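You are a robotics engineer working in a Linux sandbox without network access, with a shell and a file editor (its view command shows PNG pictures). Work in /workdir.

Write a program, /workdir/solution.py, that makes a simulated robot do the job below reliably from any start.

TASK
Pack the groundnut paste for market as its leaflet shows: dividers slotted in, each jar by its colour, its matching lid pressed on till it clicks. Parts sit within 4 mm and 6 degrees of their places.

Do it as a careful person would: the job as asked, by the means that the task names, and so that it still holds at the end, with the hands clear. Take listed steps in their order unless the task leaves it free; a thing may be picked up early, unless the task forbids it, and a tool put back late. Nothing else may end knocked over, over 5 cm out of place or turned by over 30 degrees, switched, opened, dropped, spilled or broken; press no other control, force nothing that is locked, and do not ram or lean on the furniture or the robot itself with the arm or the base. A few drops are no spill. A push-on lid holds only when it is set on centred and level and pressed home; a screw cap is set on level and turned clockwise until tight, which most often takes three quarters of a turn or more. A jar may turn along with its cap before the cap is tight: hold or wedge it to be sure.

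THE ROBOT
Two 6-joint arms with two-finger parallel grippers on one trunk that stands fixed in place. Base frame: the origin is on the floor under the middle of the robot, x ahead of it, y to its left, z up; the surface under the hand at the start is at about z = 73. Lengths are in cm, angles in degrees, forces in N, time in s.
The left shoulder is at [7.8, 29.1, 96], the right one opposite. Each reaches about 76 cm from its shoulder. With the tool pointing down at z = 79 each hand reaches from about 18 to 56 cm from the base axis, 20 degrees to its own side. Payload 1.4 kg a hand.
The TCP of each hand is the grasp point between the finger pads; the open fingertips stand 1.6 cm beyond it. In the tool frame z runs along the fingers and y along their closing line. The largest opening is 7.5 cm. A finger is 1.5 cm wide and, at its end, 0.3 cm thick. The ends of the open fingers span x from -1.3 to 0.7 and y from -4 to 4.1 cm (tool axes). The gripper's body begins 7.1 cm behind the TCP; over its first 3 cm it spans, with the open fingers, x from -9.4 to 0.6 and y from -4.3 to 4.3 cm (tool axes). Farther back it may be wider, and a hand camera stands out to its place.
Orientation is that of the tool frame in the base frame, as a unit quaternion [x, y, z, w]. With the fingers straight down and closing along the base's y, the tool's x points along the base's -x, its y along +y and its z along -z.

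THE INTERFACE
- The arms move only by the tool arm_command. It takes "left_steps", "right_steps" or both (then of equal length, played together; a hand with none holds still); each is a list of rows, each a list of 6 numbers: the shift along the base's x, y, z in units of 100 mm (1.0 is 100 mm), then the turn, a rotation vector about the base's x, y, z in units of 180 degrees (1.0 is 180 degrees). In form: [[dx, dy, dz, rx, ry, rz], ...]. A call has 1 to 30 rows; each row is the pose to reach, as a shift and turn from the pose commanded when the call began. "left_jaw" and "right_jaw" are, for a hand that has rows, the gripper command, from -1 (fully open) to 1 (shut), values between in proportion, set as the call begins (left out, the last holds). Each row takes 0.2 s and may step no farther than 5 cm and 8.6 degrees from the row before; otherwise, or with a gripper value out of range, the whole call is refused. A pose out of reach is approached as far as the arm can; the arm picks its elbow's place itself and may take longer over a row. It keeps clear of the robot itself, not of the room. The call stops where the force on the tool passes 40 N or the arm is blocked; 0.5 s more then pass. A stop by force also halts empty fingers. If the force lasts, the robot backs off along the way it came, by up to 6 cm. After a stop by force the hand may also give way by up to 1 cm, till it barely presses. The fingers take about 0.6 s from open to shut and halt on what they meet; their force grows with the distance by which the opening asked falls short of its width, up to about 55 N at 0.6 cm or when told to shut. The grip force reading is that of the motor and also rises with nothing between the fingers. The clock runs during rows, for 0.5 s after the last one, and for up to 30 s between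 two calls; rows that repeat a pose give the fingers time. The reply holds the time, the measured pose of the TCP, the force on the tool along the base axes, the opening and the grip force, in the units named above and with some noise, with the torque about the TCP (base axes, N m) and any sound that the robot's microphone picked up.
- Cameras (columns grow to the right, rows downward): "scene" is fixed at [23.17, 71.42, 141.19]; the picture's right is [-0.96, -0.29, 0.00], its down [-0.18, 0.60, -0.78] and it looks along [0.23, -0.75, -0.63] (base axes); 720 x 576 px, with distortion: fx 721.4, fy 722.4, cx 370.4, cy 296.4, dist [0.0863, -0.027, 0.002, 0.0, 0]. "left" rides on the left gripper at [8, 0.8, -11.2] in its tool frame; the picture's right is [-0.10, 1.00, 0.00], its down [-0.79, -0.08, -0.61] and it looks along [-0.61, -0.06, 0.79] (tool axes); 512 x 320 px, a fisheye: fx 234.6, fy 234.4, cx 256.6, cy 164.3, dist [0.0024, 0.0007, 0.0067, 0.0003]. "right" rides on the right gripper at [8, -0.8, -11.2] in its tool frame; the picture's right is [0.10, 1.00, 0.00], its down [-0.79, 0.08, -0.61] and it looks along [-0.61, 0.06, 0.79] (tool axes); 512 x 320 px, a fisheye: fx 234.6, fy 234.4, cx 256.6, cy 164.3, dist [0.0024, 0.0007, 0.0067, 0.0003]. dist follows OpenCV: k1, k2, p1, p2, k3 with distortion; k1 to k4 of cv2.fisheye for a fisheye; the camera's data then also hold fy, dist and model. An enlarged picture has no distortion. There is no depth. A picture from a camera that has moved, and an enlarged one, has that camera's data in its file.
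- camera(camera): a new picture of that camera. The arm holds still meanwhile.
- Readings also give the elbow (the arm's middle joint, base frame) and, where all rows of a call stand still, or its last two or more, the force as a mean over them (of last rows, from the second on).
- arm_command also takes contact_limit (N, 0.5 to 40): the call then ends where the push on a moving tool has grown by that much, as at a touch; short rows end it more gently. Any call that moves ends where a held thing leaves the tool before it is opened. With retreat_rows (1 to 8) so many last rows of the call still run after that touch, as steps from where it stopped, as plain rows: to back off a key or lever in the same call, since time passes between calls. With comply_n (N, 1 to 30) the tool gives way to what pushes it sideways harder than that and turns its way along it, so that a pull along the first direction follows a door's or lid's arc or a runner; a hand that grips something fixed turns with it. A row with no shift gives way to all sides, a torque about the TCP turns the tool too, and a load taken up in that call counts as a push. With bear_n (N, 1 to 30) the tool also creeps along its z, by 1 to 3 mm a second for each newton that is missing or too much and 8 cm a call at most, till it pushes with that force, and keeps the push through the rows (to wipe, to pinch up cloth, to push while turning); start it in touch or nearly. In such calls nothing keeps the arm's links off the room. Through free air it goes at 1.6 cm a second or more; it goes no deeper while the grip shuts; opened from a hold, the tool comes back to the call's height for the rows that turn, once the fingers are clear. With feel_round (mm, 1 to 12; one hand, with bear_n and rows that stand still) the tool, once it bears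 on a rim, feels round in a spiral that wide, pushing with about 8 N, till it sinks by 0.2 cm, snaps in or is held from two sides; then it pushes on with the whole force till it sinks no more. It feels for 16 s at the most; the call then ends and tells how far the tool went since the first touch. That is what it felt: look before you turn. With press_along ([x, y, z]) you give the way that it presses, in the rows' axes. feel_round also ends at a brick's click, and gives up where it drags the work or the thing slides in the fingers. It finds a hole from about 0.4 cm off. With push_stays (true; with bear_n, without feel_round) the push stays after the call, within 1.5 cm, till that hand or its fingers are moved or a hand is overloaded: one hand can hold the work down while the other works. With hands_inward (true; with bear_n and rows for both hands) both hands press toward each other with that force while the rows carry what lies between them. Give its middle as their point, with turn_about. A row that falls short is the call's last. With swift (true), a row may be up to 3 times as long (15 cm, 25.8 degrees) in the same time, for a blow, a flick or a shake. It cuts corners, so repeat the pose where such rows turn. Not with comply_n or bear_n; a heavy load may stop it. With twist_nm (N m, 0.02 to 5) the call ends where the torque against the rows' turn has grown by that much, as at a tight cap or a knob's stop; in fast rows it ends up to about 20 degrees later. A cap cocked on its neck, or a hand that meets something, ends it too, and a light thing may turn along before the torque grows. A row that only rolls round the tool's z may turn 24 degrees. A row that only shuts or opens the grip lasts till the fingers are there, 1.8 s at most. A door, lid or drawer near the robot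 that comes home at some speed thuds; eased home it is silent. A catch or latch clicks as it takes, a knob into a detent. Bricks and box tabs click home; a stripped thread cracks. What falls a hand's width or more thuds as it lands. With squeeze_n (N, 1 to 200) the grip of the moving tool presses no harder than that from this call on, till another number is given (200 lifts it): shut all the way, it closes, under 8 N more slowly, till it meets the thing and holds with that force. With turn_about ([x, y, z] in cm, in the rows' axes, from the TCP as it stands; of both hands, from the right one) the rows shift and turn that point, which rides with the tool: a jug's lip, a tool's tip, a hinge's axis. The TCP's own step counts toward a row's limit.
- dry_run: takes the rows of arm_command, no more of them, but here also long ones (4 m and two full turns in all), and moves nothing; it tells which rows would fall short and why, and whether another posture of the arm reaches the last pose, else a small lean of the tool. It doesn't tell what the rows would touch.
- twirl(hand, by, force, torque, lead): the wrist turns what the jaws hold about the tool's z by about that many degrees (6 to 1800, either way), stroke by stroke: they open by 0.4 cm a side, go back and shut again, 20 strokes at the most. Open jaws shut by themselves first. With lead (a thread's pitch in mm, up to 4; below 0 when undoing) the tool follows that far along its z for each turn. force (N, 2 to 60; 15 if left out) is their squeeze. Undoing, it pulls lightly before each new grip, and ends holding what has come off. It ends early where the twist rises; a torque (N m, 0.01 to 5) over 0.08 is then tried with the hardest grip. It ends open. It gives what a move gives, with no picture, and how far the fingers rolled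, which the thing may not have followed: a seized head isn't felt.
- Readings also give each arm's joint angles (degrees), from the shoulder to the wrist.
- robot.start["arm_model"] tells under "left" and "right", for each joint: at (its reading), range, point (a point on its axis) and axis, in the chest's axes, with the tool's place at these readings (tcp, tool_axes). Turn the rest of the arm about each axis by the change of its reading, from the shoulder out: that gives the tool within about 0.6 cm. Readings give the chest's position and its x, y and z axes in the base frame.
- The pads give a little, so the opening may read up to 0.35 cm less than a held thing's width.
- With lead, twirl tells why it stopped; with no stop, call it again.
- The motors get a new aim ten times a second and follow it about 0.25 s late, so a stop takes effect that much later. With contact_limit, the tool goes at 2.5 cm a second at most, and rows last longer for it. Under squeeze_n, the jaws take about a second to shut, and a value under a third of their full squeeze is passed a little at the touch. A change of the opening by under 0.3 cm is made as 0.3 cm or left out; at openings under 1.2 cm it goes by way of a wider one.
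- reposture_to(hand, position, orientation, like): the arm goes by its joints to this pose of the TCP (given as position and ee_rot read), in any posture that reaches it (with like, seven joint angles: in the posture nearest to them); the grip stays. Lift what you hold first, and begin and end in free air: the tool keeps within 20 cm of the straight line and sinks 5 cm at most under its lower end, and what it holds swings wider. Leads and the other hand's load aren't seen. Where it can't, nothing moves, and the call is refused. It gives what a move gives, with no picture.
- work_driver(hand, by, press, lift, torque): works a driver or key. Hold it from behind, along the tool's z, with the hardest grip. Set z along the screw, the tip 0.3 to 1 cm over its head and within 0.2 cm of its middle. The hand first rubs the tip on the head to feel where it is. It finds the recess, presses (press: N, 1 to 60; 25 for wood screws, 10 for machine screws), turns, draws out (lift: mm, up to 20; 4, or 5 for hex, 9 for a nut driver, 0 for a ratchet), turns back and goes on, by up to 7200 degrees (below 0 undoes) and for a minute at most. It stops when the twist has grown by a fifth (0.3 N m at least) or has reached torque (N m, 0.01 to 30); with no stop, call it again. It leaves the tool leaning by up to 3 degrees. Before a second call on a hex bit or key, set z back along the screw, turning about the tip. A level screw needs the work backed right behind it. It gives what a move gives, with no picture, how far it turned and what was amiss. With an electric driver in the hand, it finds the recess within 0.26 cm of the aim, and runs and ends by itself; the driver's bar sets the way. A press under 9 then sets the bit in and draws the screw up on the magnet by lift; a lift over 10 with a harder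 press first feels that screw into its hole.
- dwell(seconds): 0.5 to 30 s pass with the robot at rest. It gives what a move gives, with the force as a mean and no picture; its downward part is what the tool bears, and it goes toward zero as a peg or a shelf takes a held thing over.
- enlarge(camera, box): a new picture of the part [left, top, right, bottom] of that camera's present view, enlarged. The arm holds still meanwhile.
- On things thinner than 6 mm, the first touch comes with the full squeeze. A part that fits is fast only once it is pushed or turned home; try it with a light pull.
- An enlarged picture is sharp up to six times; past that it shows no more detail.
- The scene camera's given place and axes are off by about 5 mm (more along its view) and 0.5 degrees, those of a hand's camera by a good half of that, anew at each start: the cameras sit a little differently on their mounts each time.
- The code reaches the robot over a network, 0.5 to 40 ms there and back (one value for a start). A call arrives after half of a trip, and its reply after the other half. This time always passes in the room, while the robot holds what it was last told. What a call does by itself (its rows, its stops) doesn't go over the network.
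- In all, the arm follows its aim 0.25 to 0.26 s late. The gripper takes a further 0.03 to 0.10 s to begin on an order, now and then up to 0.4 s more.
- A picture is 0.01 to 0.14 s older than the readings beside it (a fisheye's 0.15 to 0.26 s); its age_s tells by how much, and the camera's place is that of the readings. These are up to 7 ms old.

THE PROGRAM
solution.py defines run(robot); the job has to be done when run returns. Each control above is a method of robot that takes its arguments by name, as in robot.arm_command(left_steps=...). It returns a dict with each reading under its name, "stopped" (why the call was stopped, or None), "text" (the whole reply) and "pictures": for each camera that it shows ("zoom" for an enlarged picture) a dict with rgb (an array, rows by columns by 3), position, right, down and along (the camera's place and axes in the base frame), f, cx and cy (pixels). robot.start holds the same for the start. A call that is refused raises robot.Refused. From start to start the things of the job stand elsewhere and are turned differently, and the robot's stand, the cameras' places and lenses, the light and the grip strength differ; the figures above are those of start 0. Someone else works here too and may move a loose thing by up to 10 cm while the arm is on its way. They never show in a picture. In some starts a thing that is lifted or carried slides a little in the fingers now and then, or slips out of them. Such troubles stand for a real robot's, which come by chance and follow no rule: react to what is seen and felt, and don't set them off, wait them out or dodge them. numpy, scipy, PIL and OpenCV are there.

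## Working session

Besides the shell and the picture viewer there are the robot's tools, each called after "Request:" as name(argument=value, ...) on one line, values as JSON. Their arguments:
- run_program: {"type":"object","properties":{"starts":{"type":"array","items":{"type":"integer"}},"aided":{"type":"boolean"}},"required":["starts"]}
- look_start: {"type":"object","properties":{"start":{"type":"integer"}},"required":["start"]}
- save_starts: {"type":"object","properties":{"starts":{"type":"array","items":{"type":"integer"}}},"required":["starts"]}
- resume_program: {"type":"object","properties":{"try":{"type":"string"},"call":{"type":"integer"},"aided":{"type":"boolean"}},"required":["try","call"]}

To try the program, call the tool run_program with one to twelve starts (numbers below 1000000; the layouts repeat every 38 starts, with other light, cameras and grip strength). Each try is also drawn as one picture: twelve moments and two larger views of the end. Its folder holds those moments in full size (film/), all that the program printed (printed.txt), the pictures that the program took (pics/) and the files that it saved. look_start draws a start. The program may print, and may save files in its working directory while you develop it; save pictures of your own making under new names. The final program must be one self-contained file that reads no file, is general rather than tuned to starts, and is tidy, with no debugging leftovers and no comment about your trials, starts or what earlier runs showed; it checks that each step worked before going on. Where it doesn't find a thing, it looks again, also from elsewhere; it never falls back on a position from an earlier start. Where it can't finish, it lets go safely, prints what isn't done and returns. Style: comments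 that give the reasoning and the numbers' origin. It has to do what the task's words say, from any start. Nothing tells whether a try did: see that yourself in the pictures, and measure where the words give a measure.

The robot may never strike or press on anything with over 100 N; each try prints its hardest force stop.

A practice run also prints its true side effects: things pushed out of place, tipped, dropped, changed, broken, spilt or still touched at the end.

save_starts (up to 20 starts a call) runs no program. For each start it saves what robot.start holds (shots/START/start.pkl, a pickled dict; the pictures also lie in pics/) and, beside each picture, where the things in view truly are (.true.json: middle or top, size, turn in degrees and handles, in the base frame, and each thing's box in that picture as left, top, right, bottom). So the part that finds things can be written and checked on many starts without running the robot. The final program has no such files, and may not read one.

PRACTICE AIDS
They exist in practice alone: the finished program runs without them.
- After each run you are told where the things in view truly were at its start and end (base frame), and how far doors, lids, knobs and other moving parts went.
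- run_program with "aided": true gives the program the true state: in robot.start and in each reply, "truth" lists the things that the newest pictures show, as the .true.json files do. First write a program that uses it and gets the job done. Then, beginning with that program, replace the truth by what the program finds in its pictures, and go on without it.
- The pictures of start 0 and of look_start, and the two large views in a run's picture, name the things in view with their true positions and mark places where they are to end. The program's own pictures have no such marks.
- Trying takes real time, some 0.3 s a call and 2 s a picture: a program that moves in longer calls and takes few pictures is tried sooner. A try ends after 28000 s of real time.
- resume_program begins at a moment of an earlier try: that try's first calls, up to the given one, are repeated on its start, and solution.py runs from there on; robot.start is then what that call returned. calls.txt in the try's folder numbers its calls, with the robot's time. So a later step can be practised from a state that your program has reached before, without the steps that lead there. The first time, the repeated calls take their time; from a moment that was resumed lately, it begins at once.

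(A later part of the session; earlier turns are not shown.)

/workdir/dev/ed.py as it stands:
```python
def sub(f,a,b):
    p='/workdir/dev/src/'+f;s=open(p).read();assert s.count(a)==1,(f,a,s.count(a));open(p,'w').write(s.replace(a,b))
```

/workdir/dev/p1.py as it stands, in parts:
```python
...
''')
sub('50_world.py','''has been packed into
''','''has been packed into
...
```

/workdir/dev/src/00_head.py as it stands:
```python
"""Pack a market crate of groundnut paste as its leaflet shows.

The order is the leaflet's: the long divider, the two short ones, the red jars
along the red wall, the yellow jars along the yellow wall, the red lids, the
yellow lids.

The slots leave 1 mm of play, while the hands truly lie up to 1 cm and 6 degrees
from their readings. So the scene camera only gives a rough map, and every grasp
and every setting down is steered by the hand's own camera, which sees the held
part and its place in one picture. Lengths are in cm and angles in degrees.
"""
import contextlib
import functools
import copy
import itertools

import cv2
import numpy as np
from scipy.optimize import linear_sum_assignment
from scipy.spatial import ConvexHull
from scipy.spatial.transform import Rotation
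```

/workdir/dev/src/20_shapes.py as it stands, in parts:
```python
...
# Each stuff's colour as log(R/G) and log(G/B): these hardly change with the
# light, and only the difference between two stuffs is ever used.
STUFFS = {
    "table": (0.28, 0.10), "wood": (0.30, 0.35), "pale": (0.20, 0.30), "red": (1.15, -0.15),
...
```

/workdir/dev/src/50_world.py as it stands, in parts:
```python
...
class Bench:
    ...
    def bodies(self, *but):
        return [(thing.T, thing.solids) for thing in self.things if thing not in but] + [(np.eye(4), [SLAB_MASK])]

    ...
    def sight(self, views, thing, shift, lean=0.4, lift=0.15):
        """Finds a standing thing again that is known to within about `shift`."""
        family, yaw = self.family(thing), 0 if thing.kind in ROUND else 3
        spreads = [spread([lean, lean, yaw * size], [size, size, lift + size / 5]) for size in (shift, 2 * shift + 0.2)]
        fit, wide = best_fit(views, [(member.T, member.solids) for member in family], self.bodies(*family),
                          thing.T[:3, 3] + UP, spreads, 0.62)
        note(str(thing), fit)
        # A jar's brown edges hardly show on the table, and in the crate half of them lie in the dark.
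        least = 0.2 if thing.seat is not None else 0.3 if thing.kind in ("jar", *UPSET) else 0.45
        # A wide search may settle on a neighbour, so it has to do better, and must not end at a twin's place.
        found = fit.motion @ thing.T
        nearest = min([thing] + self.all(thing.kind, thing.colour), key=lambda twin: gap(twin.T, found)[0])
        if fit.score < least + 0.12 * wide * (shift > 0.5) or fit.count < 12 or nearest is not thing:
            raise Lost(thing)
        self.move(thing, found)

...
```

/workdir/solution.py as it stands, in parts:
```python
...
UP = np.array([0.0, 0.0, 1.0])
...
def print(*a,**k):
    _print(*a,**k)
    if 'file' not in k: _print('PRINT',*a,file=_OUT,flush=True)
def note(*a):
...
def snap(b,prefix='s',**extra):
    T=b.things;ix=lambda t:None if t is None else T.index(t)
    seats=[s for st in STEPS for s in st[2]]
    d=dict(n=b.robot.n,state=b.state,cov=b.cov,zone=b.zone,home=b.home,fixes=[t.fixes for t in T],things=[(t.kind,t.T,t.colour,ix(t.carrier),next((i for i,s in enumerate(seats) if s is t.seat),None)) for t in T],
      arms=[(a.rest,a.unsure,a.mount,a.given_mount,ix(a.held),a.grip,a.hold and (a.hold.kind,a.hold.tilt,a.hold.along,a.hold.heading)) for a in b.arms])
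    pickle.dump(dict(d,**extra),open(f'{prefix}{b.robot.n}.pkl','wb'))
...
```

```bash
cd /workdir/dev; cat src/80_skills.py
```

```text
# ---------------------------------------------------------------------------
# Taking and setting down
# ---------------------------------------------------------------------------

# Dividers get the full squeeze in any case; 35 N holds a jar and does not dent a lid.
SQUEEZE, FULL_SQUEEZE = 35, 200
TOP = RIM - FLOOR       # the crate's rim over its floor
NOTCH = 1.6             # a short divider whose notch misses the long one's stands this high
NECK = JAR_H - LID_SEAT  # a lid that misses the jar's neck lies this high


class Jammed(Trouble):
    """The held thing must not be lifted, as the crate would come along."""


def holds(arm, kind):
    """Whether the fingers are shut on such a thing; the pads give by up to 0.35 cm."""
    other = {"jar": 2 * NECK_R, "fallen": JAR_H}.get(kind, np.inf)
    return any(abs(arm.opening - width + 0.1) < 0.35 for width in (WIDTH[kind], other))


def grip(bench, thing, hold):
    """Brings the fingers round a standing thing, looking again at each stage, and shuts them."""
    arm, over, opening = hold.arm, thing.height - TIP[thing.kind], opening_for(thing)

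    def look(target, shift):
        if blind(arm, arm.tool, thing.T):
            return None
        view = arm.look()
        # What stands in the crate has been measured from above, which a flat view could only spoil.
        if thing.carrier is bench.crate:
            bench.sight_crate(view, arm)
        else:
            bench.sight([view], target, shift)
        return view

    call_up(bench, arm)
    above = raised(hold.tool(thing.T), over + 4)
    # Where the slab would hide it from the hand, it is measured from before the slab's edge.
    if blind(arm, hold.tool(thing.T), thing.T):
        above = shifted(above, (max(0, SLAB_X + 2 - (above @ arm.mount)[0, 3]), 0, max(0, CRUISE - lowest(arm, above))))
    # It counts as failed until the fingers are shut on the thing, so that a new try takes another hold.
    bench.failures.append(hold.tool(thing.T))
    travel(arm, above, opening=opening)
    view = look(thing.carrier or thing, 1.0)
    # The map is a centimetre or two off, too much to thread the fingers between things.
    for other in bench.things:
        if view and other is not thing and other.kind in ROUND and not other.carrier and gap(other.T, thing.T)[0] < 14:
            with contextlib.suppress(Lost):
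                bench.sight([view], other, 0.8)
    bench.failures.pop()
    hold = best_holds(bench, thing, thing.T, opening, [hold.key]).get(hold.key)
    if not hold:
        raise Trouble(f"the {thing} needs another hold")
    bench.failures.append(hold.tool(thing.T))
    above = raised(hold.tool(thing.T), over + 4)
    shift, angle = gap(arm.aim, above)
    if shift > 3 or angle > 15:
        travel(arm, above)
    arm.ease(raised(hold.tool(thing.T), over + 0.9), pace=0.8, fade=12)
    look(thing, 0.3)
    for _ in range(3):
        arm.ease(hold.tool(thing.T), free=False)
        # The fingers now hide much of it; should it really be gone, they will close on nothing.
        with contextlib.suppress(Lost):
            look(thing, 0.2)
        miss = hold.tool(thing.T)[:3, 3] - arm.tool[:3, 3]
        note("take miss", miss)
        if norm(miss[:2]) < 0.35 and abs(miss[2]) < 0.35:
            break
        arm.unsure += 0.5
        arm.ease(raised(hold.tool(thing.T), 1.2), fade=12)
    else:
        arm.ease(hold.tool(thing.T), free=False)
    arm.jaws(0, rows=7, squeeze_n=FULL_SQUEEZE if thing.kind in LENGTH else SQUEEZE)
    note("grip", arm.opening)
    if not holds(arm, thing.kind):
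        raise Lost(thing, f"the fingers closed to {arm.opening} cm on the {thing}")
    bench.failures.pop()
    # The pads centre the thing between them and set it square to themselves.
    found = inv(arm.tool) @ thing.T
    up, across = unit(found[:3, 2] * [1, 0, 1]), np.array([0.0, 1.0, 0.0])
    square = np.c_[np.cross(across, up), across, up]
    arm.held, arm.hold = thing, hold
    arm.grip = pose(found[:3, 3] * [1, 0, 1], square @ quarter_turns(square.T @ found[:3, :3]))
    thing.carrier, arm.views = None, []
    arm.unsure += 1


def take(bench, thing, hold):
    arm, slotted = hold.arm, thing.carrier is bench.crate and thing.kind not in ROUND
    grip(bench, thing, hold)
    if slotted:
        draw_out(Setting(bench, arm.hold, inv(bench.crate.T) @ raised(upright(thing.T), FLOOR)))
    else:
        arm.ease(raised(arm.tool, 2.2), fade=8)
    bench.sight_held(arm.look(), arm)


def let_go(arm, opening):
    """Opens the fingers and draws them up clear of the thing."""
    thing = arm.held
    arm.jaws(opening)
    arm.held = None
    arm.ease(raised(arm.tool, thing.height - TIP[thing.kind] + 1.2), pace=0.6, fade=4, free=False)


def tool_for(hold, T):
    """The tool's pose that puts the held thing at T, however it has come to sit in the fingers."""
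    held = hold.arm.grip
    turned = T[:3, :3].T @ hold.tool(T)[:3, :3] @ held[:3, :3]
    if hold.kind in ROUND:
        return T @ pose(R=righting(turned[:, 2]) @ turned) @ inv(held)
    return T @ pose(R=quarter_turns(turned)) @ inv(held)


def misfit(thing, T):
    """Where the two ends of a thing's foot lie from their places, in the frame of its place T."""
    ends = np.outer([-0.5, 0.5], [LENGTH.get(thing.kind, 0), 0, 0])
    found = apply(inv(T) @ thing.T, ends)
    return found[np.argsort(found[:, 0])] - ends


def set_down(bench, hold, spot):
    """Stands the held thing on the table."""
    arm, thing = hold.arm, hold.arm.held
    travel(arm, tool_for(hold, raised(spot, 2.5)))
    bench.sight_held(arm.look(), arm)
    arm.ease(tool_for(hold, raised(spot, 1.0)), fade=12)
    # The table's height is known to about 4 mm, and the soft arm only leans on it.
    arm.ease(tool_for(hold, raised(spot, -0.5)), pace=0.15, fade=6, free=False)
    thing.T, thing.seat = upright(arm.tool @ arm.grip), None
    let_go(arm, TAKE[thing.kind])


def look_from_side(bench, arm):
    """Has the other hand look how a divider that hangs over the crate has turned in the fingers."""
    helper, = (other for other in bench.arms if other is not arm)
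    middle, working, ways = arm.held.T[:3, 3], limbs(arm.side, arm.tool), []
    for spot in itertools.product(range(22, 53, 5), helper.side * np.arange(16, 37, 4), [ALOFT]):
        heading, far = bearing(middle - spot), norm((middle - spot)[:2])
        # At this lean the crate shows under the fingers. Each arm is about 8 cm thick.
        goal = pose(spot, attitude(heading, 22))
        if helper.slack(goal) > 5 and norm(limbs(helper.side, goal)[:, None] - working, axis=-1).min() > 16:
            ways.append((abs(sin(heading - yaw_of(arm.held.T))) - abs(far - 20) / 40, goal))
    if not ways:
        return
    # The two arms' errors differ, so the crate links their pictures.
    in_crate = inv(bench.crate.T) @ arm.tool
    with contextlib.suppress(Trouble):
        travel(helper, max(ways, key=lambda way: way[0])[1], opening=FULL_OPENING)
        view = helper.look(wide=True)
        bench.sight_crate(view, helper, hand_mask(arm.tool, arm.opening))
        tool = bench.crate.T @ in_crate
        fit_grip(arm, [view.carried(tool, hand_mask(tool, arm.opening))], [SNUG, (0.3, 4), (0.8, 10)])
        # That link is good to 3 mm only, and across its line of sight the own camera knows better.
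        fit_grip(arm, arm.views[-1:], [(0.08, 0.4), (0.25, 0.4)])
        arm.views = []
    park(helper)


def level(bench, hold):
    """Turns a divider back in the fingers, by standing it on a wall of the crate with a loosened grip."""
    arm, thing, inward = hold.arm, hold.arm.held, WIDTH["wall"] / 2
    walls = [flat(0, s * (CRATE_Y - inward), RIM) if thing.kind == "long" else flat(s * (CRATE_X - inward), 0, RIM, 90)
             for s in (-1, 1)]
    tool = max((hold.tool(bench.crate.T @ wall) for wall in walls), key=arm.slack)
    touch = TABLE + RIM - lowest(arm, tool)
    travel(arm, raised(tool, touch + 3))
    arm.ease(raised(tool, touch + 1), fade=12)
    # 8 N still hold its weight, but let it turn under a push of 4 N.
    arm.jaws(0, squeeze_n=8)
    arm.bear([(raised(tool, (touch + 1) * max(0, 1 - i / 14)), 4 * min(1, i / 18)) for i in range(26)], np.array(PINCH))
    arm.jaws(0, rows=7, squeeze_n=FULL_SQUEEZE)
    turning = rotvec(righting((arm.tool @ arm.grip)[:3, 2])) @ arm.tool[:3, :3] * [0, 1, 0]
    arm.grip, arm.views = twist(np.r_[turning, 0, 0, 0], np.array(PINCH)) @ arm.grip, []
    arm.ease(raised(tool, 2), fade=4, free=False)
    note("LEVEL", turning, arm.opening)


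class Setting:
    """Steers the held thing to its seat in the crate, or onto the jar under that seat."""

    def __init__(self, bench, hold, seat, jar=None):
        self.bench, self.hold, self.seat, self.jar = bench, hold, seat, jar
        self.arm, self.thing = hold.arm, hold.arm.held
        self.planned = bench.crate.T
        # Whether a divider may have turned in the fingers, which spoils its fit; 0.68 is the usual score.
        self.doubt, self.clearest = False, 0.68

    @property
    def place(self):
        if self.jar:
            return pose(apply(self.jar.T, LID_SEAT * UP), self.bench.crate.T[:3, :3])
        return self.bench.crate.T @ self.seat

    @property
    def misfit(self):
        return misfit(self.thing, self.place)

    @property
    def height(self):
        return self.misfit[:, 2].mean()

    def depths(self):
        """Aims for one try after another; the camera judges least well along its line of sight."""
        ahead = toward(self.hold.heading - yaw_of(self.place))[:2]
        return [depth * ahead for depth in (0, -0.2, 0.2, 0, -0.35, 0.35)]

    def tool(self, height, aside=(0, 0)):
        return tool_for(self.hold, self.place @ pose((*aside, height)))

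    def look(self, pushed=False):
        arm = self.arm
        if pushed:
            self.bench.loosen_crate(0.15, 0.5)
        view = arm.look()
        if not holds(arm, self.thing.kind):
            raise Lost(self.thing)
        self.bench.sight_crate(view, arm)
        shift, angle = gap(self.planned, self.bench.crate.T)
        if not pushed and (shift > 3 or angle > 10):
            raise Trouble(f"the crate has moved by {shift:.0f} cm and {angle:.0f} degrees")
        # In the crate, other edges pass for the held thing's; only a lid stays in plain sight.
        if pushed and self.thing.kind != "lid":
            arm.views = []
        else:
            score = self.bench.sight_held(view, arm)
            self.doubt |= self.thing.kind in LENGTH and score < 0.72 * self.clearest
            if self.height < TOP + 1.5:
                self.clearest = max(self.clearest, score)
        # From lower down the lid hides the jar's mouth.
        if self.jar and self.height > NECK + 2:
            with contextlib.suppress(Lost):
                self.bench.sight([view], self.jar, 0.08, lean=0, lift=0)
        note("   misfit", self.misfit.ravel(), round(tilt_of(inv(self.place) @ self.thing.T), 1))

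    def arrive(self, height):
        """The first careful move shows how the arm sags here, so it must end 2 cm clear of everything."""
        for last in (False, False, True):
            travel(self.arm, self.tool(max(height + 1.5, CRUISE - self.place[2, 3])))
            self.look()
            if last or not self.doubt:
                break
            look_from_side(self.bench, self.arm)
            # The wrist can make up for a few degrees; more would cost reach, and room for the fingers.
            self.doubt, self.clearest = gap(self.tool(0), self.hold.tool(self.place))[1] > 5, 0
            if self.doubt:
                level(self.bench, self.hold)
        self.doubt = False
        self.arm.unsure += 1
        self.lower(height, pace=0.8, fade=14)

    def hover(self, height, aside=(0, 0), within=0.3):
        for _ in range(4):
            if self.doubt:
                self.arrive(height + 1.6)
            self.lower(height, aside, fade=14)
            if not self.doubt and abs(self.misfit[:, :2] - aside).max() < within:
                return

    def lower(self, height, aside=(0, 0), free=True, **options):
        self.arm.ease(self.tool(height, aside), free=free, **options)
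        self.look(pushed=not free)

    def bear(self, steps, swing=1.0):
        """Rows through (height, sideways shift, downward force)."""
        self.arm.bear([(self.tool(height, aside), force) for height, aside, force in steps], self.arm.grip[:3, 3], swing)

    def enter(self, mouth, aside):
        """Comes down on an opening at this height; aiming 1 cm too low makes a push of about 2.5 N."""
        self.hover(mouth + 0.9, aside)
        self.bear([(height, aside, 0) for height in np.r_[np.linspace(mouth + 0.7, mouth - 1, 20), [mouth - 1] * 4]])
        self.look(pushed=True)
        return self.height < mouth - 0.5

    def stir(self, mouth, radius):
        """Feels round for an opening that has been missed."""
        heights = np.linspace(max(self.height, mouth), mouth - 1.2, 8).tolist() + [mouth - 1.2] * 20
        self.bear([(height, radius * sin(180 * i / 27) * toward(40 * i)[:2], 0) for i, height in enumerate(heights)])
        self.look(pushed=True)
        return self.height < mouth - 0.5

    def finish(self):
        """Lets go, and notes how the thing stands; its step ends with a closer check."""
        thing, crate = self.thing, self.bench.crate
        thing.carrier, thing.seat = crate, self.seat
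        let_go(self.arm, LEAVE[thing.kind])
        view = self.arm.look()
        self.bench.sight_crate(view, self.arm)
        if thing.kind in ROUND:
            with contextlib.suppress(Lost):
                self.bench.sight([view], thing, 0.2, lean=0.5)
        else:
            thing.T = crate.T @ self.seat
        note("DONE", thing, misfit(thing, crate.T @ self.seat).ravel(), self.arm.reply["clock"])


def draw_out(setting):
    """Lifts a divider off or out of its slots. A jammed one would lift the crate, so it has to follow freely."""
    arm, first, low = setting.arm, setting.height, setting.arm.tool
    for height in np.arange(first, TOP - 1, 1.2) + 1.2:
        arm.ease(setting.tool(height), pace=0.2, fade=4, free=False)
        # Friction makes a far-stretched arm lag too, so only a picture can tell.
        try:
            setting.look(pushed=True)
            follows = setting.height - first > (arm.tool - low)[2, 3] - 0.7
        except Lost as lost:
            if lost.thing is setting.thing:
                raise
            follows = False
        if not follows:
            arm.ease(low, pace=0.2, fade=4, free=False)
            raise Jammed(f"the {setting.thing} is jammed")
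    arm.ease(setting.tool(TOP + 1.4), pace=0.2, fade=4, free=False)


def push_down(setting, aside):
    """Lowers a divider that has entered its slots, and tells whether it got to the floor.

    It is aimed just 1.7 cm lower at a time, as a hard push on one end would turn it in
    the fingers. Halfway down, a short one's notch has to meet the long one's.
    """
    aim = TOP - 1
    while setting.height > 1:
        before, goal = setting.height, max(setting.height - 1.7, -0.1)
        setting.bear([(height, aside, 0) for height in np.r_[np.linspace(aim, goal, 12), [goal] * 6]])
        setting.look(pushed=True)
        aim = goal
        if setting.height > max(1, before - 0.7):
            at_notch = setting.thing.kind == "short" and abs(setting.height - NOTCH) < 0.5
            if not (at_notch and any(setting.stir(NOTCH, radius) for radius in (0.3, 0.5))):
                return False
    if setting.height > 0.25:
        setting.bear([(-0.1, aside, force) for force in np.interp(range(18), (0, 9, 13, 17), (0, 3, 3, 0.3))])
    return True


def slot_in(setting):
    """A divider has 1 mm of play, about as much as the arm's scatter, so it may take some tries.

    Sliding it about on the rim would only drag the light crate along: after a miss it is
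    lifted, and aimed a little away from where it landed and from the end that stood higher.
    """
    setting.arrive(TOP + 2.5)
    aside = np.zeros(2)
    for tries in range(1, 21):
        if not setting.enter(TOP, aside):
            ends = setting.misfit
            aside = 0.6 * aside - 0.25 * ends[:, :2].mean(0) + (np.clip(0.25 * (ends[0, 2] - ends[1, 2]), -0.07, 0.07), 0)
        elif push_down(setting, aside):
            return setting.finish()
        draw_out(setting)
        # Each miss may turn it by a degree or more, which its own camera hardly shows.
        setting.doubt |= tries % 3 == 2
    raise Trouble(f"the {setting.thing} does not enter its slots")


def stand_in(setting):
    """A jar has 3 mm of play each way in its cell."""
    setting.arrive(7.0)
    if not any(setting.enter(TOP, aside) for aside in setting.depths()):
        raise Trouble(f"the {setting.thing} does not enter its cell")
    # Where it has got in, it is free to go on straight down.
    aside = np.clip(setting.misfit[0, :2] / 2, -0.15, 0.15)
    for force in (0, 2):
        setting.bear([(height, aside, force) for height in np.r_[np.linspace(setting.height, -0.3, 20), [-0.3] * 4]])
        setting.look(pushed=True)
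        if setting.height < 0.35:
            break
    if setting.height > 0.8:
        raise Trouble(f"the {setting.thing} sticks {setting.height:.1f} cm over its place")
    setting.finish()


def centre(setting):
    """Lifts the held jar a little and stands it down again, until it stands in the middle of its cell."""
    aside = np.zeros(2)
    setting.look(pushed=True)
    for attempt in range(4):
        if norm(setting.misfit[0, :2]) < 0.15:
            break
        if attempt:
            aside = np.clip(aside - 0.5 * setting.misfit[0, :2], -0.25, 0.25)
        setting.arm.ease(setting.tool(0.9, aside), fade=8, free=False)
        setting.lower(-0.2, aside, fade=12, free=False)
    setting.finish()


def press_home(bench, hold, lid):
    """Presses ever harder until the lid snaps, with shut fingertips on its middle; between the pads it would slide and cock."""
    arm, snaps, R = hold.arm, hold.arm.snaps, hold.tool(lid.T)[:3, :3]
    tip = fingertip(R)
    tool = pose(apply(lid.T, LID_H * UP) - R @ tip, R)
    arm.jaws(0, rows=5, squeeze_n=20)
    for force in (20, 27, 33, 39):
        arm.ease(raised(tool, 0.8), fade=12)
        # Each press rises and falls within one call, or it would count as blocked.
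        with contextlib.suppress(Stopped):
            arm.bear([(raised(tool, height), 0) for height in (0.5, 0.2, 0)]
                     + [(tool, force * share) for share in np.interp(range(25), (0, 10, 14, 23), (0, 1, 1, 0))], tip, swing=0.6)
        note("press", force, arm.reply[arm.name + "_wrist_force"], (arm.tool - tool)[:3, 3])
        if arm.snaps > snaps:
            break
    arm.ease(raised(tool, 3), fade=4, free=False)
    arm.jaws(FULL_OPENING)


def cap(setting):
    """Sets the lid on and presses it home; from then on jar and lid are one thing."""
    bench, arm, jar, lid, snaps = setting.bench, setting.arm, setting.jar, setting.thing, setting.arm.snaps
    try:
        for aside in setting.depths():
            setting.arrive(NECK + 3.0)
            if setting.enter(NECK, aside) or setting.stir(NECK, 0.6):
                break
            arm.ease(setting.tool(NECK + 1.5), fade=4, free=False)
        else:
            raise Trouble(f"the {lid} does not go on its jar")
        lid.carrier = bench.crate
        let_go(arm, LEAVE["lid"])
        if arm.snaps == snaps:
            view = arm.look()
            bench.sight_crate(view, arm)
            bench.sight([view], lid, 0.2, lean=1.5)
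            note("lid", misfit(lid, setting.place)[0], tilt_of(lid.T))
            # A lid that is on the neck lies about 2 mm over its seat; one on the rim would be flipped off by the press.
            if misfit(lid, setting.place)[0, 2] > NECK - 0.25:
                raise Lost(lid, f"the {lid} lies askew on its jar")
            press_home(bench, setting.hold, lid)
    finally:
        if arm.snaps > snaps:
            capped = Thing("capped", jar.T, jar.colour, bench.crate)
            capped.seat = jar.seat
            bench.things = [thing for thing in bench.things if thing not in (jar, lid)] + [capped]
    if arm.snaps == snaps:
        raise Lost(lid, f"the {lid} does not snap")
    bench.loosen_crate(0.3, 1.0)
    bench.sight_crate(arm.look(), arm)
    note("DONE", lid, arm.reply["clock"])
```

```bash
cd /workdir/dev; cat src/85_fetch.py src/87_upset.py
```

```text
# ---------------------------------------------------------------------------
# Bringing near what stands too far
# ---------------------------------------------------------------------------

# The costs of holds that lean by about 37, 48 and 53 degrees. Beyond the first, the camera looks too flat
# to find a slot; beyond the second, to judge a grasp well; at the third it all but touches the table.
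HARD_SLOT, HARD_TAKE, FLAT_TAKE = 2.2, 6.0, 8.0
NO_HOLD = 20.0
# Nothing may end over 5 cm from where it stood.
MOST_SHIFT = 4.2
# Where the crate's walls are whole, between the slots.
WALLS = ([flat(x, s * (CRATE_Y - WIDTH["wall"] / 2), 0) for x in (-CELL_X, 0, CELL_X) for s in (-1, 1)]
         + [flat(s * (CRATE_X - WIDTH["wall"] / 2), y, 0, 90) for y in (-CELL_Y, CELL_Y) for s in (-1, 1)])


def effort(bench, thing, T, opening, keys=None):
    return min((hold.cost for hold in best_holds(bench, thing, T, opening, keys).values()), default=NO_HOLD)


def slot_effort(bench, T):
    """The cost of the hardest divider still to go in, were the crate at T."""
    costs, held = [], {arm.held: arm.hold for arm in bench.arms}
    for kind, _, seats in STEPS[:2]:
        for divider, seat in zip(bench.loose(kind), bench.open_seats(kind, seats)):
            # The crate must not bar the way to the rack either, even if the map is 1 cm off.
            with bench.imagine(bench.crate, shifted(T, unit((divider.T - T)[:3, 3]))):
                keys = best_holds(bench, divider, divider.T, TAKE[kind])
            with bench.imagine(bench.crate, T):
                keys = [held[divider].key] if divider in held else best_holds(bench, divider, divider.T, TAKE[kind], keys)
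                costs.append(effort(bench, divider, T @ seat, LEAVE[kind], keys))
    return max(costs)


def later_effort(bench, thing, T):
    """The cost of taking a jar or lid at T once the other jars are all in the crate."""
    with bench.only([other for other in bench.things if other.kind != "jar"] + [Thing("load", bench.crate.T)]):
        return effort(bench, thing, T, FULL_OPENING)


def footprint(thing):
    """Points that cover a thing's foot, 1 cm up."""
    x, y, _ = np.max([solid.corners for solid in thing.hull], axis=(0, 1))
    return apply(thing.T, [JAR_R * toward(a) + UP for a in range(0, 360, 30)] if thing.kind in ROUND
                 else list(itertools.product(np.linspace(-x, x, 15), np.linspace(-y, y, 11), [1])))


def way_is_free(bench, thing, goal):
    """Whether a thing can slide there with all that stands in it. Jars and lids need 1 cm to spare, for the fingers."""
    family = bench.family(thing)
    foot = apply(inv(thing.T), np.vstack([footprint(member) for member in family]))
    swept = np.vstack([apply(between(thing.T, goal, t), foot) for t in np.linspace(0.3, 1, 8)])
    return all(distance(swept, [other]).min() > (1 if other.kind in ROUND else 0.3)
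               for other in bench.things if other not in family)


def wall_hold(bench, goal):
    """The best hold of one of the crate's walls that also works at the goal: (wall, hold)."""
    ways, keys = [(np.inf, None, None)], [(arm, tilt, 0.0) for arm in bench.arms if not arm.held for tilt in TILTS]
    for place in WALLS:
        wall = Thing("wall", bench.crate.T @ place, carrier=bench.crate)
        takes = best_holds(bench, wall, wall.T, TAKE["wall"], keys)
        with bench.imagine(bench.crate, goal):
            leaves = best_holds(bench, wall, goal @ place, LEAVE["wall"], list(takes))
        cost, first, second = cheapest(takes, leaves)
        if first and abs(wrap(first.heading - second.heading)) < 45:
            ways.append((cost, wall, first))
    return min(ways, key=lambda way: way[0])[1:]


def crate_goals(bench):
    """Where the crate can slide to, turned by up to 24 degrees from how it stood at first: (cost, goal)."""
    for length, angle, yaw in itertools.product((1.5, 3, MOST_SHIFT), range(90, 271, 20), range(-24, 25, 8)):
        goal = shifted(bench.home, length * toward(angle)) @ flat(0, 0, 0, yaw)
        shift, turning = gap(bench.crate.T, goal)
        if (shift > 1 or turning > 4) and way_is_free(bench, bench.crate, goal):
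            yield length / 20 + abs(yaw) / 60, goal


def slide(bench, handle, hold, goal):
    """Slides the crate by a wall, or the rack by a divider."""
    arm, carrier = hold.arm, handle.carrier
    note("PLAN", "shift " + carrier.kind, (goal - carrier.T)[:2, 3], np.array([wrap(yaw_of(goal) - yaw_of(carrier.T))]), hold.arm.name, hold.tilt)
    motion = goal @ inv(upright(carrier.T))
    grip(bench, handle, hold)
    try:
        handle.carrier = carrier
        carrier.fixes += 1
        arm.ease(motion @ arm.aim, pace=0.3, fade=8, free=False)
    finally:
        bench.move(carrier, motion @ carrier.T)
        let_go(arm, LEAVE[handle.kind])


def shift_crate(bench, goals):
    """Slides the crate to the first of these goals that a hand can bring it to. Tells whether there was one."""
    for goal in goals:
        wall, hold = wall_hold(bench, goal)
        if hold:
            with bench.only(bench.things + [wall]):
                slide(bench, wall, hold, goal)
            bench.put_crate(goal)
            bench.loosen_crate(1.0, 4.0)
            bench.sight_crate(overhead(bench, hold.arm, bench.crate), hold.arm)
            note("DONE", gap(upright(bench.crate.T), goal))
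            return True
    return False


def shift_rack(bench):
    """Slides the rack once, if it stands too close to the robot, or to a crate that has to come nearer.

    Tells whether it did.
    """
    rack, = bench.all("rack")
    dividers = bench.family(rack)[1:]
    if rack.fixes or not dividers:
        return False
    if rack.T[0, 3] < SLAB_X + 15:
        # The map may be 1.5 cm off.
        with bench.imagine(rack, shifted(rack.T, -1.5 * toward(0))):
            needed = any(effort(bench, divider, divider.T, TAKE[divider.kind]) == NO_HOLD for divider in dividers)
        angles = 0, 20, -20
    else:
        # An open hand needs 4 cm beside a divider.
        needed = (distance(footprint(bench.crate), dividers).min() < MOST_SHIFT + 4
                  and slot_effort(bench, upright(bench.crate.T)) > HARD_SLOT)
        angles = 180, 160, 200, 140, 220
    if not needed:
        return False
    goals = [shifted(upright(rack.T), MOST_SHIFT * toward(angle)) for angle in angles]
    ways = [(divider, hold) for divider in dividers for hold in best_holds(bench, divider, divider.T, TAKE[divider.kind]).values()]
    if not ways:
        return False
    divider, hold = min(ways, key=lambda way: way[1].cost)
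    slide(bench, divider, hold, next((goal for goal in goals if way_is_free(bench, rack, goal)), goals[0]))
    bench.sight([hold.arm.look()], rack, 0.6)
    note("DONE", rack.T[:2, 3])
    return True


def fetch_far_crate(bench):
    """A hand can lean along a divider only, which adds little reach across it. Tells whether the crate was moved."""
    now = slot_effort(bench, upright(bench.crate.T))
    if now < HARD_SLOT:
        return False
    ranked = sorted(((cost + slot_effort(bench, goal), goal) for cost, goal in crate_goals(bench)), key=lambda entry: entry[0])
    note("hardest", now, [round(cost, 1) for cost, _ in ranked[:3]])
    return shift_crate(bench, [goal for cost, goal in ranked if cost < now - 0.5])


def crowding(bench, thing, tool):
    """The cost of how little room a shut hand has that presses on a thing."""
    points, radii = hand_points(0)
    placed = apply(tool, points)
    free = room(placed, radii, [other for other in bench.things if other is not thing])
    if free < 0.4:
        return np.inf
    # Lying so flat, the hand is lower than most of the neighbours' things.
    return 2 * max(0, 1.2 - free) + 3 * trespass(bench, placed, radii + 1, tool[1, 3]) + 1.5 * bench.failed(tool, points)


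def touches(bench, thing, spot):
    """The ways to lay shut fingertips on this spot: (cost, arm and roll, tool pose).

    Rolled on its side the hand can lie much flatter, as its camera is then clear
    of the table; and a finger's flat end draws a thing along, where its corner slips.
    """
    ways = []
    for arm, roll, tilt, swing in itertools.product(bench.arms, (-87, 87), range(36, 73, 4), range(-48, 49, 8)):
        R = attitude(bearing(spot - shoulder(arm.side)) + swing, tilt) @ turn(2, roll)
        tool = pose(spot - R @ fingertip(R), R)
        slack = arm.slack(tool)
        if slack > 0:
            ways.append((abs(tilt - 58) / 12 + abs(swing) / 60 + max(0, 10 - slack) / 6, (arm, roll), tool))
    ways = [(strain + crowding(bench, thing, tool), key, tool) for strain, key, tool in ways]
    return [way for way in ways if way[0] < np.inf]


def stroke(bench, thing, shift):
    """The best way to press on a jar or lid all along a shift: (cost, arm, first tool pose, last tool pose)."""
    top, best = upright(thing.T)[:3, 3] + thing.height * UP, (np.inf, None, None, None)
    # A jar is pressed on the side that trails, which keeps it from toppling. A lid is
    # low enough to be pressed short of its middle, but from 1 cm on it would tip.
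    outward = unit((top - shoulder(nearest_arm(bench, thing).side)) * [1, 1, 0])
    for short, way in [(1.5, unit(shift))] if thing.kind == "jar" else [(short, outward) for short in (0, 0.5, 1.0)]:
        starts = touches(bench, thing, top - short * way)
        ends = touches(bench, thing, top - short * way + shift) if starts else []
        pairs = [(short + (cost + other_cost) / 2 + gap(first, last)[1] / 30, key[0], first, last)
                 for cost, key, first in starts for other_cost, other_key, last in ends if key == other_key]
        for cost, arm, first, last in sorted(pairs, key=lambda pair: pair[0])[:20]:
            if cost < best[0]:
                cost += max(crowding(bench, thing, between(first, last, t)) for t in (0.2, 0.4, 0.6, 0.8))
                best = min(best, (cost, arm, first, last), key=lambda entry: entry[0])
        if best[0] < short + 2:
            break
    return best


def plan_drag(bench, thing):
    """How to drag a jar or lid to where it can be taken: (arm, first tool pose, last tool pose), or None."""
    ranked, best = [], (np.inf, None)
    for length, angle in itertools.product((4, 7, 10, 13), range(80, 281, 20)):
        goal = shifted(thing.T, length * toward(angle))
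        if way_is_free(bench, thing, goal):
            cost = min(later_effort(bench, thing, goal), effort(bench, thing, goal, FULL_OPENING) + RELAY_COST)
            ranked.append((cost + length / 10, length * toward(angle)))
    for cost, shift in sorted(ranked, key=lambda entry: entry[0]):
        if cost > min(FLAT_TAKE + RELAY_COST, best[0] - 1):
            break
        strain, *way = stroke(bench, thing, shift)
        best = min(best, (cost + strain, way), key=lambda entry: entry[0])
    return best[1]


def draw_along(bench, thing, arm, first, last):
    """Presses with 5 N and looks after each centimetre, as fingers that slid to a lid's edge would flip it."""
    tip = fingertip(first[:3, :3])
    # Without dither, which would let the fingers walk over it.
    arm.bear([(first, force) for force in np.linspace(0, 5, 6)], tip, swing=0)
    bench.sight([arm.look()], thing, 0.4, lean=2, lift=0.4)
    lead = thing.T[:3, 3] - apply(arm.tool, tip)
    for part in np.linspace(0, 1, 3 * round(gap(first, last)[0]) + 1)[1:].reshape(-1, 3):
        before = apply(arm.tool, tip)
        arm.bear([(between(first, last, t), 5) for t in part], tip, swing=0)
        thing.T = shifted(thing.T, apply(arm.tool, tip) - before)
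        bench.sight([arm.look()], thing, 0.4, lean=3, lift=0.2)
        slip = norm((thing.T[:3, 3] - apply(arm.tool, tip) - lead)[:2])
        note("slip", round(slip, 2), round(tilt_of(thing.T), 1), apply(arm.tool, tip))
        if slip > 0.7 or tilt_of(thing.T) > 9:
            raise Trouble(f"the {thing} does not follow the fingers")


def drag(bench, thing, arm, first, last):
    """Shut fingertips reach 5 cm farther than a grasp, and draw along what they press on."""
    note("PLAN", "drag", thing.T[:2, 3], (last - first)[:2, 3], arm.name, round(180 - tilt_of(first)), round(180 - tilt_of(last)))
    call_up(bench, arm)
    travel(arm, raised(first, 7), opening=FULL_OPENING)
    mapped = thing.T
    bench.sight([arm.look()], thing, 1.0)
    first, last = (shifted(tool, (thing.T - mapped)[:3, 3] * [1, 1, 0] - 0.3 * UP) for tool in (first, last))
    bench.failures.append(first)
    arm.jaws(0, rows=7, squeeze_n=20)
    arm.ease(raised(first, 1.5), fade=12)
    arm.ease(first, pace=0.15, fade=4, free=False)
    try:
        draw_along(bench, thing, arm, first, last)
        bench.failures.pop()
    finally:
        thing.T = upright(thing.T)
        arm.ease(raised(arm.tool, 7), fade=4, free=False)
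        arm.jaws(FULL_OPENING)
    bench.sight([arm.look()], thing, 1.0)
    note("DONE", thing.T[:2, 3])


def put_aside(bench, arm):
    _, _, hold, spot = relay(bench, arm.held, {arm.hold.key: arm.hold})
    if not hold:
        raise Trouble(f"there is no room to put the {arm.held} down")
    set_down(bench, hold, spot)


def carry_aside(bench, thing, hold):
    note("PLAN", "fetch", thing.T[:2, 3], np.r_[hold.cost], hold.arm.name, hold.tilt)
    take(bench, thing, hold)
    put_aside(bench, hold.arm)


def way_to_fetch(bench, thing, later):
    """A move that makes a thing easier to take than the cost `later`, as a function and its arguments; or None."""
    takes = best_holds(bench, thing, thing.T, FULL_OPENING)
    now = easiest(takes).cost if takes else NO_HOLD
    # A dragged jar may topple, so any hold at all is better for it.
    plan = (now > FLAT_TAKE if thing.kind == "lid" else not takes) and plan_drag(bench, thing)
    if plan:
        return drag, plan
    hold = now < later - 1 and relay(bench, thing, takes)[1]
    return (carry_aside, (hold,)) if hold else None


def ways_made(bench, thing):
    """Places for the crate that would let a hand by to a thing behind it, the farthest from that thing first."""
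    def space(goal):
        return distance(thing.T[None, :3, 3] - 4 * toward(0) + UP, [Thing("crate", goal)])[0]

    for _, goal in sorted(crate_goals(bench), key=lambda entry: entry[0] - space(entry[1]))[:12]:
        with bench.imagine(bench.crate, goal):
            works = way_to_fetch(bench, thing, NO_HOLD) or later_effort(bench, thing, thing.T) < NO_HOLD
        if works:
            yield goal


def fetch_far_thing(bench):
    """Brings near a jar or lid that is too far, or that the full crate would bar. Tells whether it moved anything."""
    barred = []
    for thing in [thing for thing in bench.things if thing.kind in ROUND and not thing.carrier]:
        later = later_effort(bench, thing, thing.T)
        way = later > HARD_TAKE and way_to_fetch(bench, thing, later)
        if way:
            way[0](bench, thing, *way[1])
            return True
        if later == NO_HOLD and distance(thing.T[None, :3, 3] + UP, [bench.crate])[0] < 14:
            barred.append(thing)
    return any(shift_crate(bench, ways_made(bench, thing)) for thing in barred)


# ---------------------------------------------------------------------------
# Standing a dropped jar up again
# ---------------------------------------------------------------------------

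# The hand clears the table at these leans, though its wrist seldom lets it lean back far.
LEAVING_TILTS = (-45, -37, -29, -21, -13, 41, 49, 57)
# A jar that is let go leaning by so much rocks into place, as it only topples from 42 degrees on.
MOST_LEAN = 26


def size_up(bench, jar):
    """From close above, makes sure how a jar has come to rest, and at which end its mouth is."""
    arm, T = nearest_arm(bench, jar), jar.T
    views, guesses = [overhead(bench, arm, jar, swing) for swing in (-35, 35)], []
    for kind, yaw in (("jar", 0), ("inverted", 0), ("fallen", 0), ("fallen", 180)):
        start = T @ flat(0, 0, 0, yaw)
        fit, _ = best_fit(views, [(start, SHAPES[kind](jar.colour))], bench.bodies(jar), T[:3, 3] + JAR_R * UP,
                          [spread([0, 2, 8 * size], [size, size, 0.4]) for size in (0.8, 1.6)], 0.7)
        note(f"size {kind} {yaw}", fit)
        guesses.append((fit.score * min(1, fit.count / 50), kind, fit.motion @ start))
    score, kind, T = max(guesses, key=lambda guess: guess[0])
    if score < 0.3:
        raise Lost(jar)
    jar.become(kind, T)


def turns_it(key):
    """To stand a fallen jar on its bottom, the fingers have to lean toward that end."""
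    _, tilt, _, *facing = key
    return facing in ([], [180 if tilt > 0 else 0])


def lean_left(first, second):
    """By how much the hand's turn from one hold to the other falls short of a right angle."""
    return second.tilt - first.tilt + 90 * np.sign(first.tilt)


def plan_turn(bench, jar, takes):
    """The best next carry of an upset jar, as (hold to take, hold to leave, spot), or None.

    It is turned by a right angle: from its head to its side, or from its side to its bottom.
    If no hand can do that well from where it lies, it is first laid where and how one can.
    """
    def places(thing):
        return [spot @ flat(0, 0, 0, yaw) for spot in spots for yaw in ((0,) if thing.kind in ROUND else range(0, 360, 30))]

    def best_turn(holds):
        return min(((first.cost + 0.6 * second.cost + abs(lean_left(first, second)) / 10, (first, second, spot))
                    for first in holds.values() if turns_it(first.key) for second, spot in leaves
                    if second.arm is first.arm and abs(lean_left(first, second)) <= MOST_LEAN),
                   key=lambda way: way[0], default=(np.inf, None))

    turned = Thing("jar" if jar.kind == "fallen" else "fallen", jar.T, jar.colour)
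    with bench.only([thing for thing in bench.things if thing is not jar]):
        spots = list(itertools.islice(free_spots(bench, jar), 14))
        keys = list(itertools.product(bench.arms, LEAVING_TILTS, [0.0]))
        leaves = [(hold, T) for T in places(turned) for hold in best_holds(bench, turned, T, FULL_OPENING, keys).values()]
        ways, keys = [best_turn(takes)], [key for key in all_keys(bench.arms, jar.kind) if turns_it(key) and not key[2]]
        for T in places(jar):
            later = best_turn(best_holds(bench, jar, T, FULL_OPENING, keys))[0] + RELAY_COST
            if later < min(way[0] for way in ways):
                cost, first, second = cheapest(takes, best_holds(bench, jar, T, FULL_OPENING, list(takes)))
                ways.append((later + 0.8 * cost, (first, second, T)))
    return min(ways, key=lambda way: way[0])[1]


def turn_over(bench, arm):
    """Sets the upset jar in this hand down again, turned if that can be."""
    jar, plan = arm.held, plan_turn(bench, arm.held, {arm.hold.key: arm.hold})
    if not plan:
        raise Trouble(f"there is no room to put the {jar} down")
    first, second, spot = plan
    note("turn over", jar, second.kind, np.r_[second.heading, second.tilt, lean_left(first, second)], spot[:2, 3], yaw_of(spot))
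    if second.kind != jar.kind:
        grips = [arm.grip @ LYING] if jar.kind == "fallen" else [
            arm.grip @ ON_ITS_HEAD @ flat(0, 0, 0, yaw) @ inv(LYING) for yaw in (0, 90, 180, 270)]
        lean = lean_left(first, second)
        arm.hold, arm.grip = second, max(grips, key=lambda grip: attitude(0, second.tilt - lean)[2] @ grip[:3, 2])
        jar.become(second.kind, arm.tool @ arm.grip)
        spot = pose(spot[:3, 3] + JAR_R * sin(abs(lean)) * UP, rotation(lean * toward(second.heading - 90)) @ spot[:3, :3])
    set_down(bench, second, spot)


def set_right(bench, jar):
    """Does the next thing that an upset jar needs. Tells whether there was room; packing the others makes more."""
    size_up(bench, jar)
    if jar.kind == "jar":
        return True
    takes = best_holds(bench, jar, jar.T, FULL_OPENING)
    plan = takes and plan_turn(bench, jar, takes)
    if plan:
        hold = plan[0]
        note("PLAN", "stand up " + jar.kind, jar.T[:3, 3], np.r_[yaw_of(jar.T), hold.heading, hold.along, hold.cost], hold.arm.name, hold.tilt)
        grip(bench, jar, hold)
        hold.arm.ease(raised(hold.arm.tool, 3), fade=8)
        turn_over(bench, hold.arm)
    return bool(plan)
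```

```bash
cd /workdir/dev; cat > t_ed.py <<'EOF'
from ed import sub
sub('00_head.py', '''The slots leave 1 mm of play, while the hands truly lie up to 1 cm and 6 degrees
from their readings. So the scene camera only gives a rough map, and every grasp
and every setting down is steered by the hand's own camera, which sees the held
part and its place in one picture. Lengths are in cm and angles in degrees.
"""
import contextlib
import functools
import copy
import itertools
''', '''The slots leave 1 mm of play, while the hands truly lie up to 1 cm and 6 degrees
from their readings. So the program works by sight, fitting models of the things
to the pictures of the hands' own cameras:

1. The crate is seen from several sides, which tells each arm's errors; views from
   higher up then give a map of the rest.
2. What stands too far is brought near: the crate and the rack are slid by less
   than the 5 cm that the task allows, and jars and lids are drawn or carried in.
3. Each part is taken and set down by eye, with the part and its place in one
   picture. Each lid is then pressed with the fingertips until it is heard to snap.
4. Each step ends with a check from above, and what sits off its place is set right.

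A thing that is not where it was is sought again, and a dropped jar is stood up.
Lengths are in cm and angles in degrees.
"""
import contextlib
import copy
import functools
import itertools
''')
sub('20_shapes.py', '''# light, and only the difference between two stuffs is ever used.
''', '''# light, and only the difference between two stuffs is ever used. "gloss" is the
# top of a yellow lid, which the lamp's reflection makes paler.
''')
sub('50_world.py', '''self.bodies(*family),
                          thing.T[:3, 3] + UP, spreads, 0.62)''', '''self.bodies(*family),
                             thing.T[:3, 3] + UP, spreads, 0.62)''')
EOF
python3 t_ed.py
cat > fin.py <<'EOF'
"""Builds the final solution.py: src without the note(...) statements."""
import ast,glob,sys,py_compile
src=''.join(open(f).read() for f in sorted(glob.glob('/workdir/dev/src/*.py')))
tree=ast.parse(src);drop=set()
for n in ast.walk(tree):
    if isinstance(n,ast.Expr) and isinstance(n.value,ast.Call) and getattr(n.value.func,'id','')=='note':
        drop|=set(range(n.lineno,n.end_lineno+1))
out=''.join(l for i,l in enumerate(src.splitlines(True),1) if i not in drop)
path=sys.argv[1] if len(sys.argv)>1 else '/workdir/solution.py'
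open(path,'w').write(out);py_compile.compile(path,doraise=True)
tree=ast.parse(out)
# unused locals, arguments and globals
loads={n.id for n in ast.walk(tree) if isinstance(n,ast.Name) and isinstance(n.ctx,ast.Load)}|{n.attr for n in ast.walk(tree) if isinstance(n,ast.Attribute) and isinstance(n.ctx,ast.Load)}
for f in ast.walk(tree):
    if isinstance(f,(ast.FunctionDef,ast.ClassDef)) and f.name not in loads and not f.name.startswith('__') and f.name!='run': print('unused def',f.name)
    if isinstance(f,ast.FunctionDef):
        l={n.id for n in ast.walk(f) if isinstance(n,ast.Name) and isinstance(n.ctx,ast.Load)}
        s={n.id for n in ast.walk(f) if isinstance(n,ast.Name) and isinstance(n.ctx,ast.Store)}|{a.arg for a in f.args.args}
        if s-l-{'_','self'}: print('unused in',f.name,s-l-{'_','self'})
    if isinstance(f,ast.Attribute) and isinstance(f.ctx,ast.Store) and f.attr not in loads: print('unused attr',f.attr)
for n in tree.body:
    if isinstance(n,ast.Assign):
        for m in ast.walk(n):
            if isinstance(m,ast.Name) and isinstance(m.ctx,ast.Store) and m.id not in loads: print('unused global',m.id)
print(len(out.splitlines()),'lines; long:',[(i,len(l)) for i,l in enumerate(out.splitlines(),1) if len(l)>130])
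assert 'note(' not in out and 'truth' not in out
EOF
python3 fin.py; python3 -c "import pyflakes" 2>&1 | tail -1; grep -n "open(\|pickle\|imwrite" ../solution.py; cat sm.py
```

```text
unused in press_home {'bench'}
unused in edges {'eye'}
2699 lines; long: [(506, 142), (508, 132), (1349, 132), (2263, 131)]
ModuleNotFoundError: No module named 'pyflakes'
import sys,glob,re
# compact summary of a batch
for d in sorted(glob.glob(f'/workdir/runs/{sys.argv[1]}_*'),key=lambda d:int(d.split('start')[1])):
    L=open(d+'/log.txt').read().split('\n');o=[];n=0;F=''
    for l in L:
        if l.startswith('PLAN'):
            m=re.match(r'PLAN (.*?) \[.*\] \[.*\] (\w+) (-?\d+)',l);o.append(' '+''.join(w[0] for w in m[1].split())+':'+m[2][0].upper()+m[3] if m else ' '+l[5:40]);n=0;F=''
        elif 'misfit' in l: n+=1
        elif l.startswith('  press'): F=l.split()[1]
        elif 'DONE' in l: o.append(f'/{n}'+(f'F{F}' if F else ''))
        elif 'RELAY' in l: o.append('>relay')
        elif l.startswith(('TROUBLE','JUDGE','END')+(('INSPECT',) if len(sys.argv)>2 else ())) or 'Gave up' in l or 'Not fin' in l or 'FAILED' in l or ('STOP' in l and 'snap' not in l): o.append('\n    '+re.sub(r'; the comm.*one','',re.sub(r"[\[\]()',]",'',l.strip()) if 'INSP' not in l else l)[:200]+'\n   ')
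    print(d.split('/')[-1],re.sub(r'\n\s*\n','\n',''.join(o)).rstrip())
```

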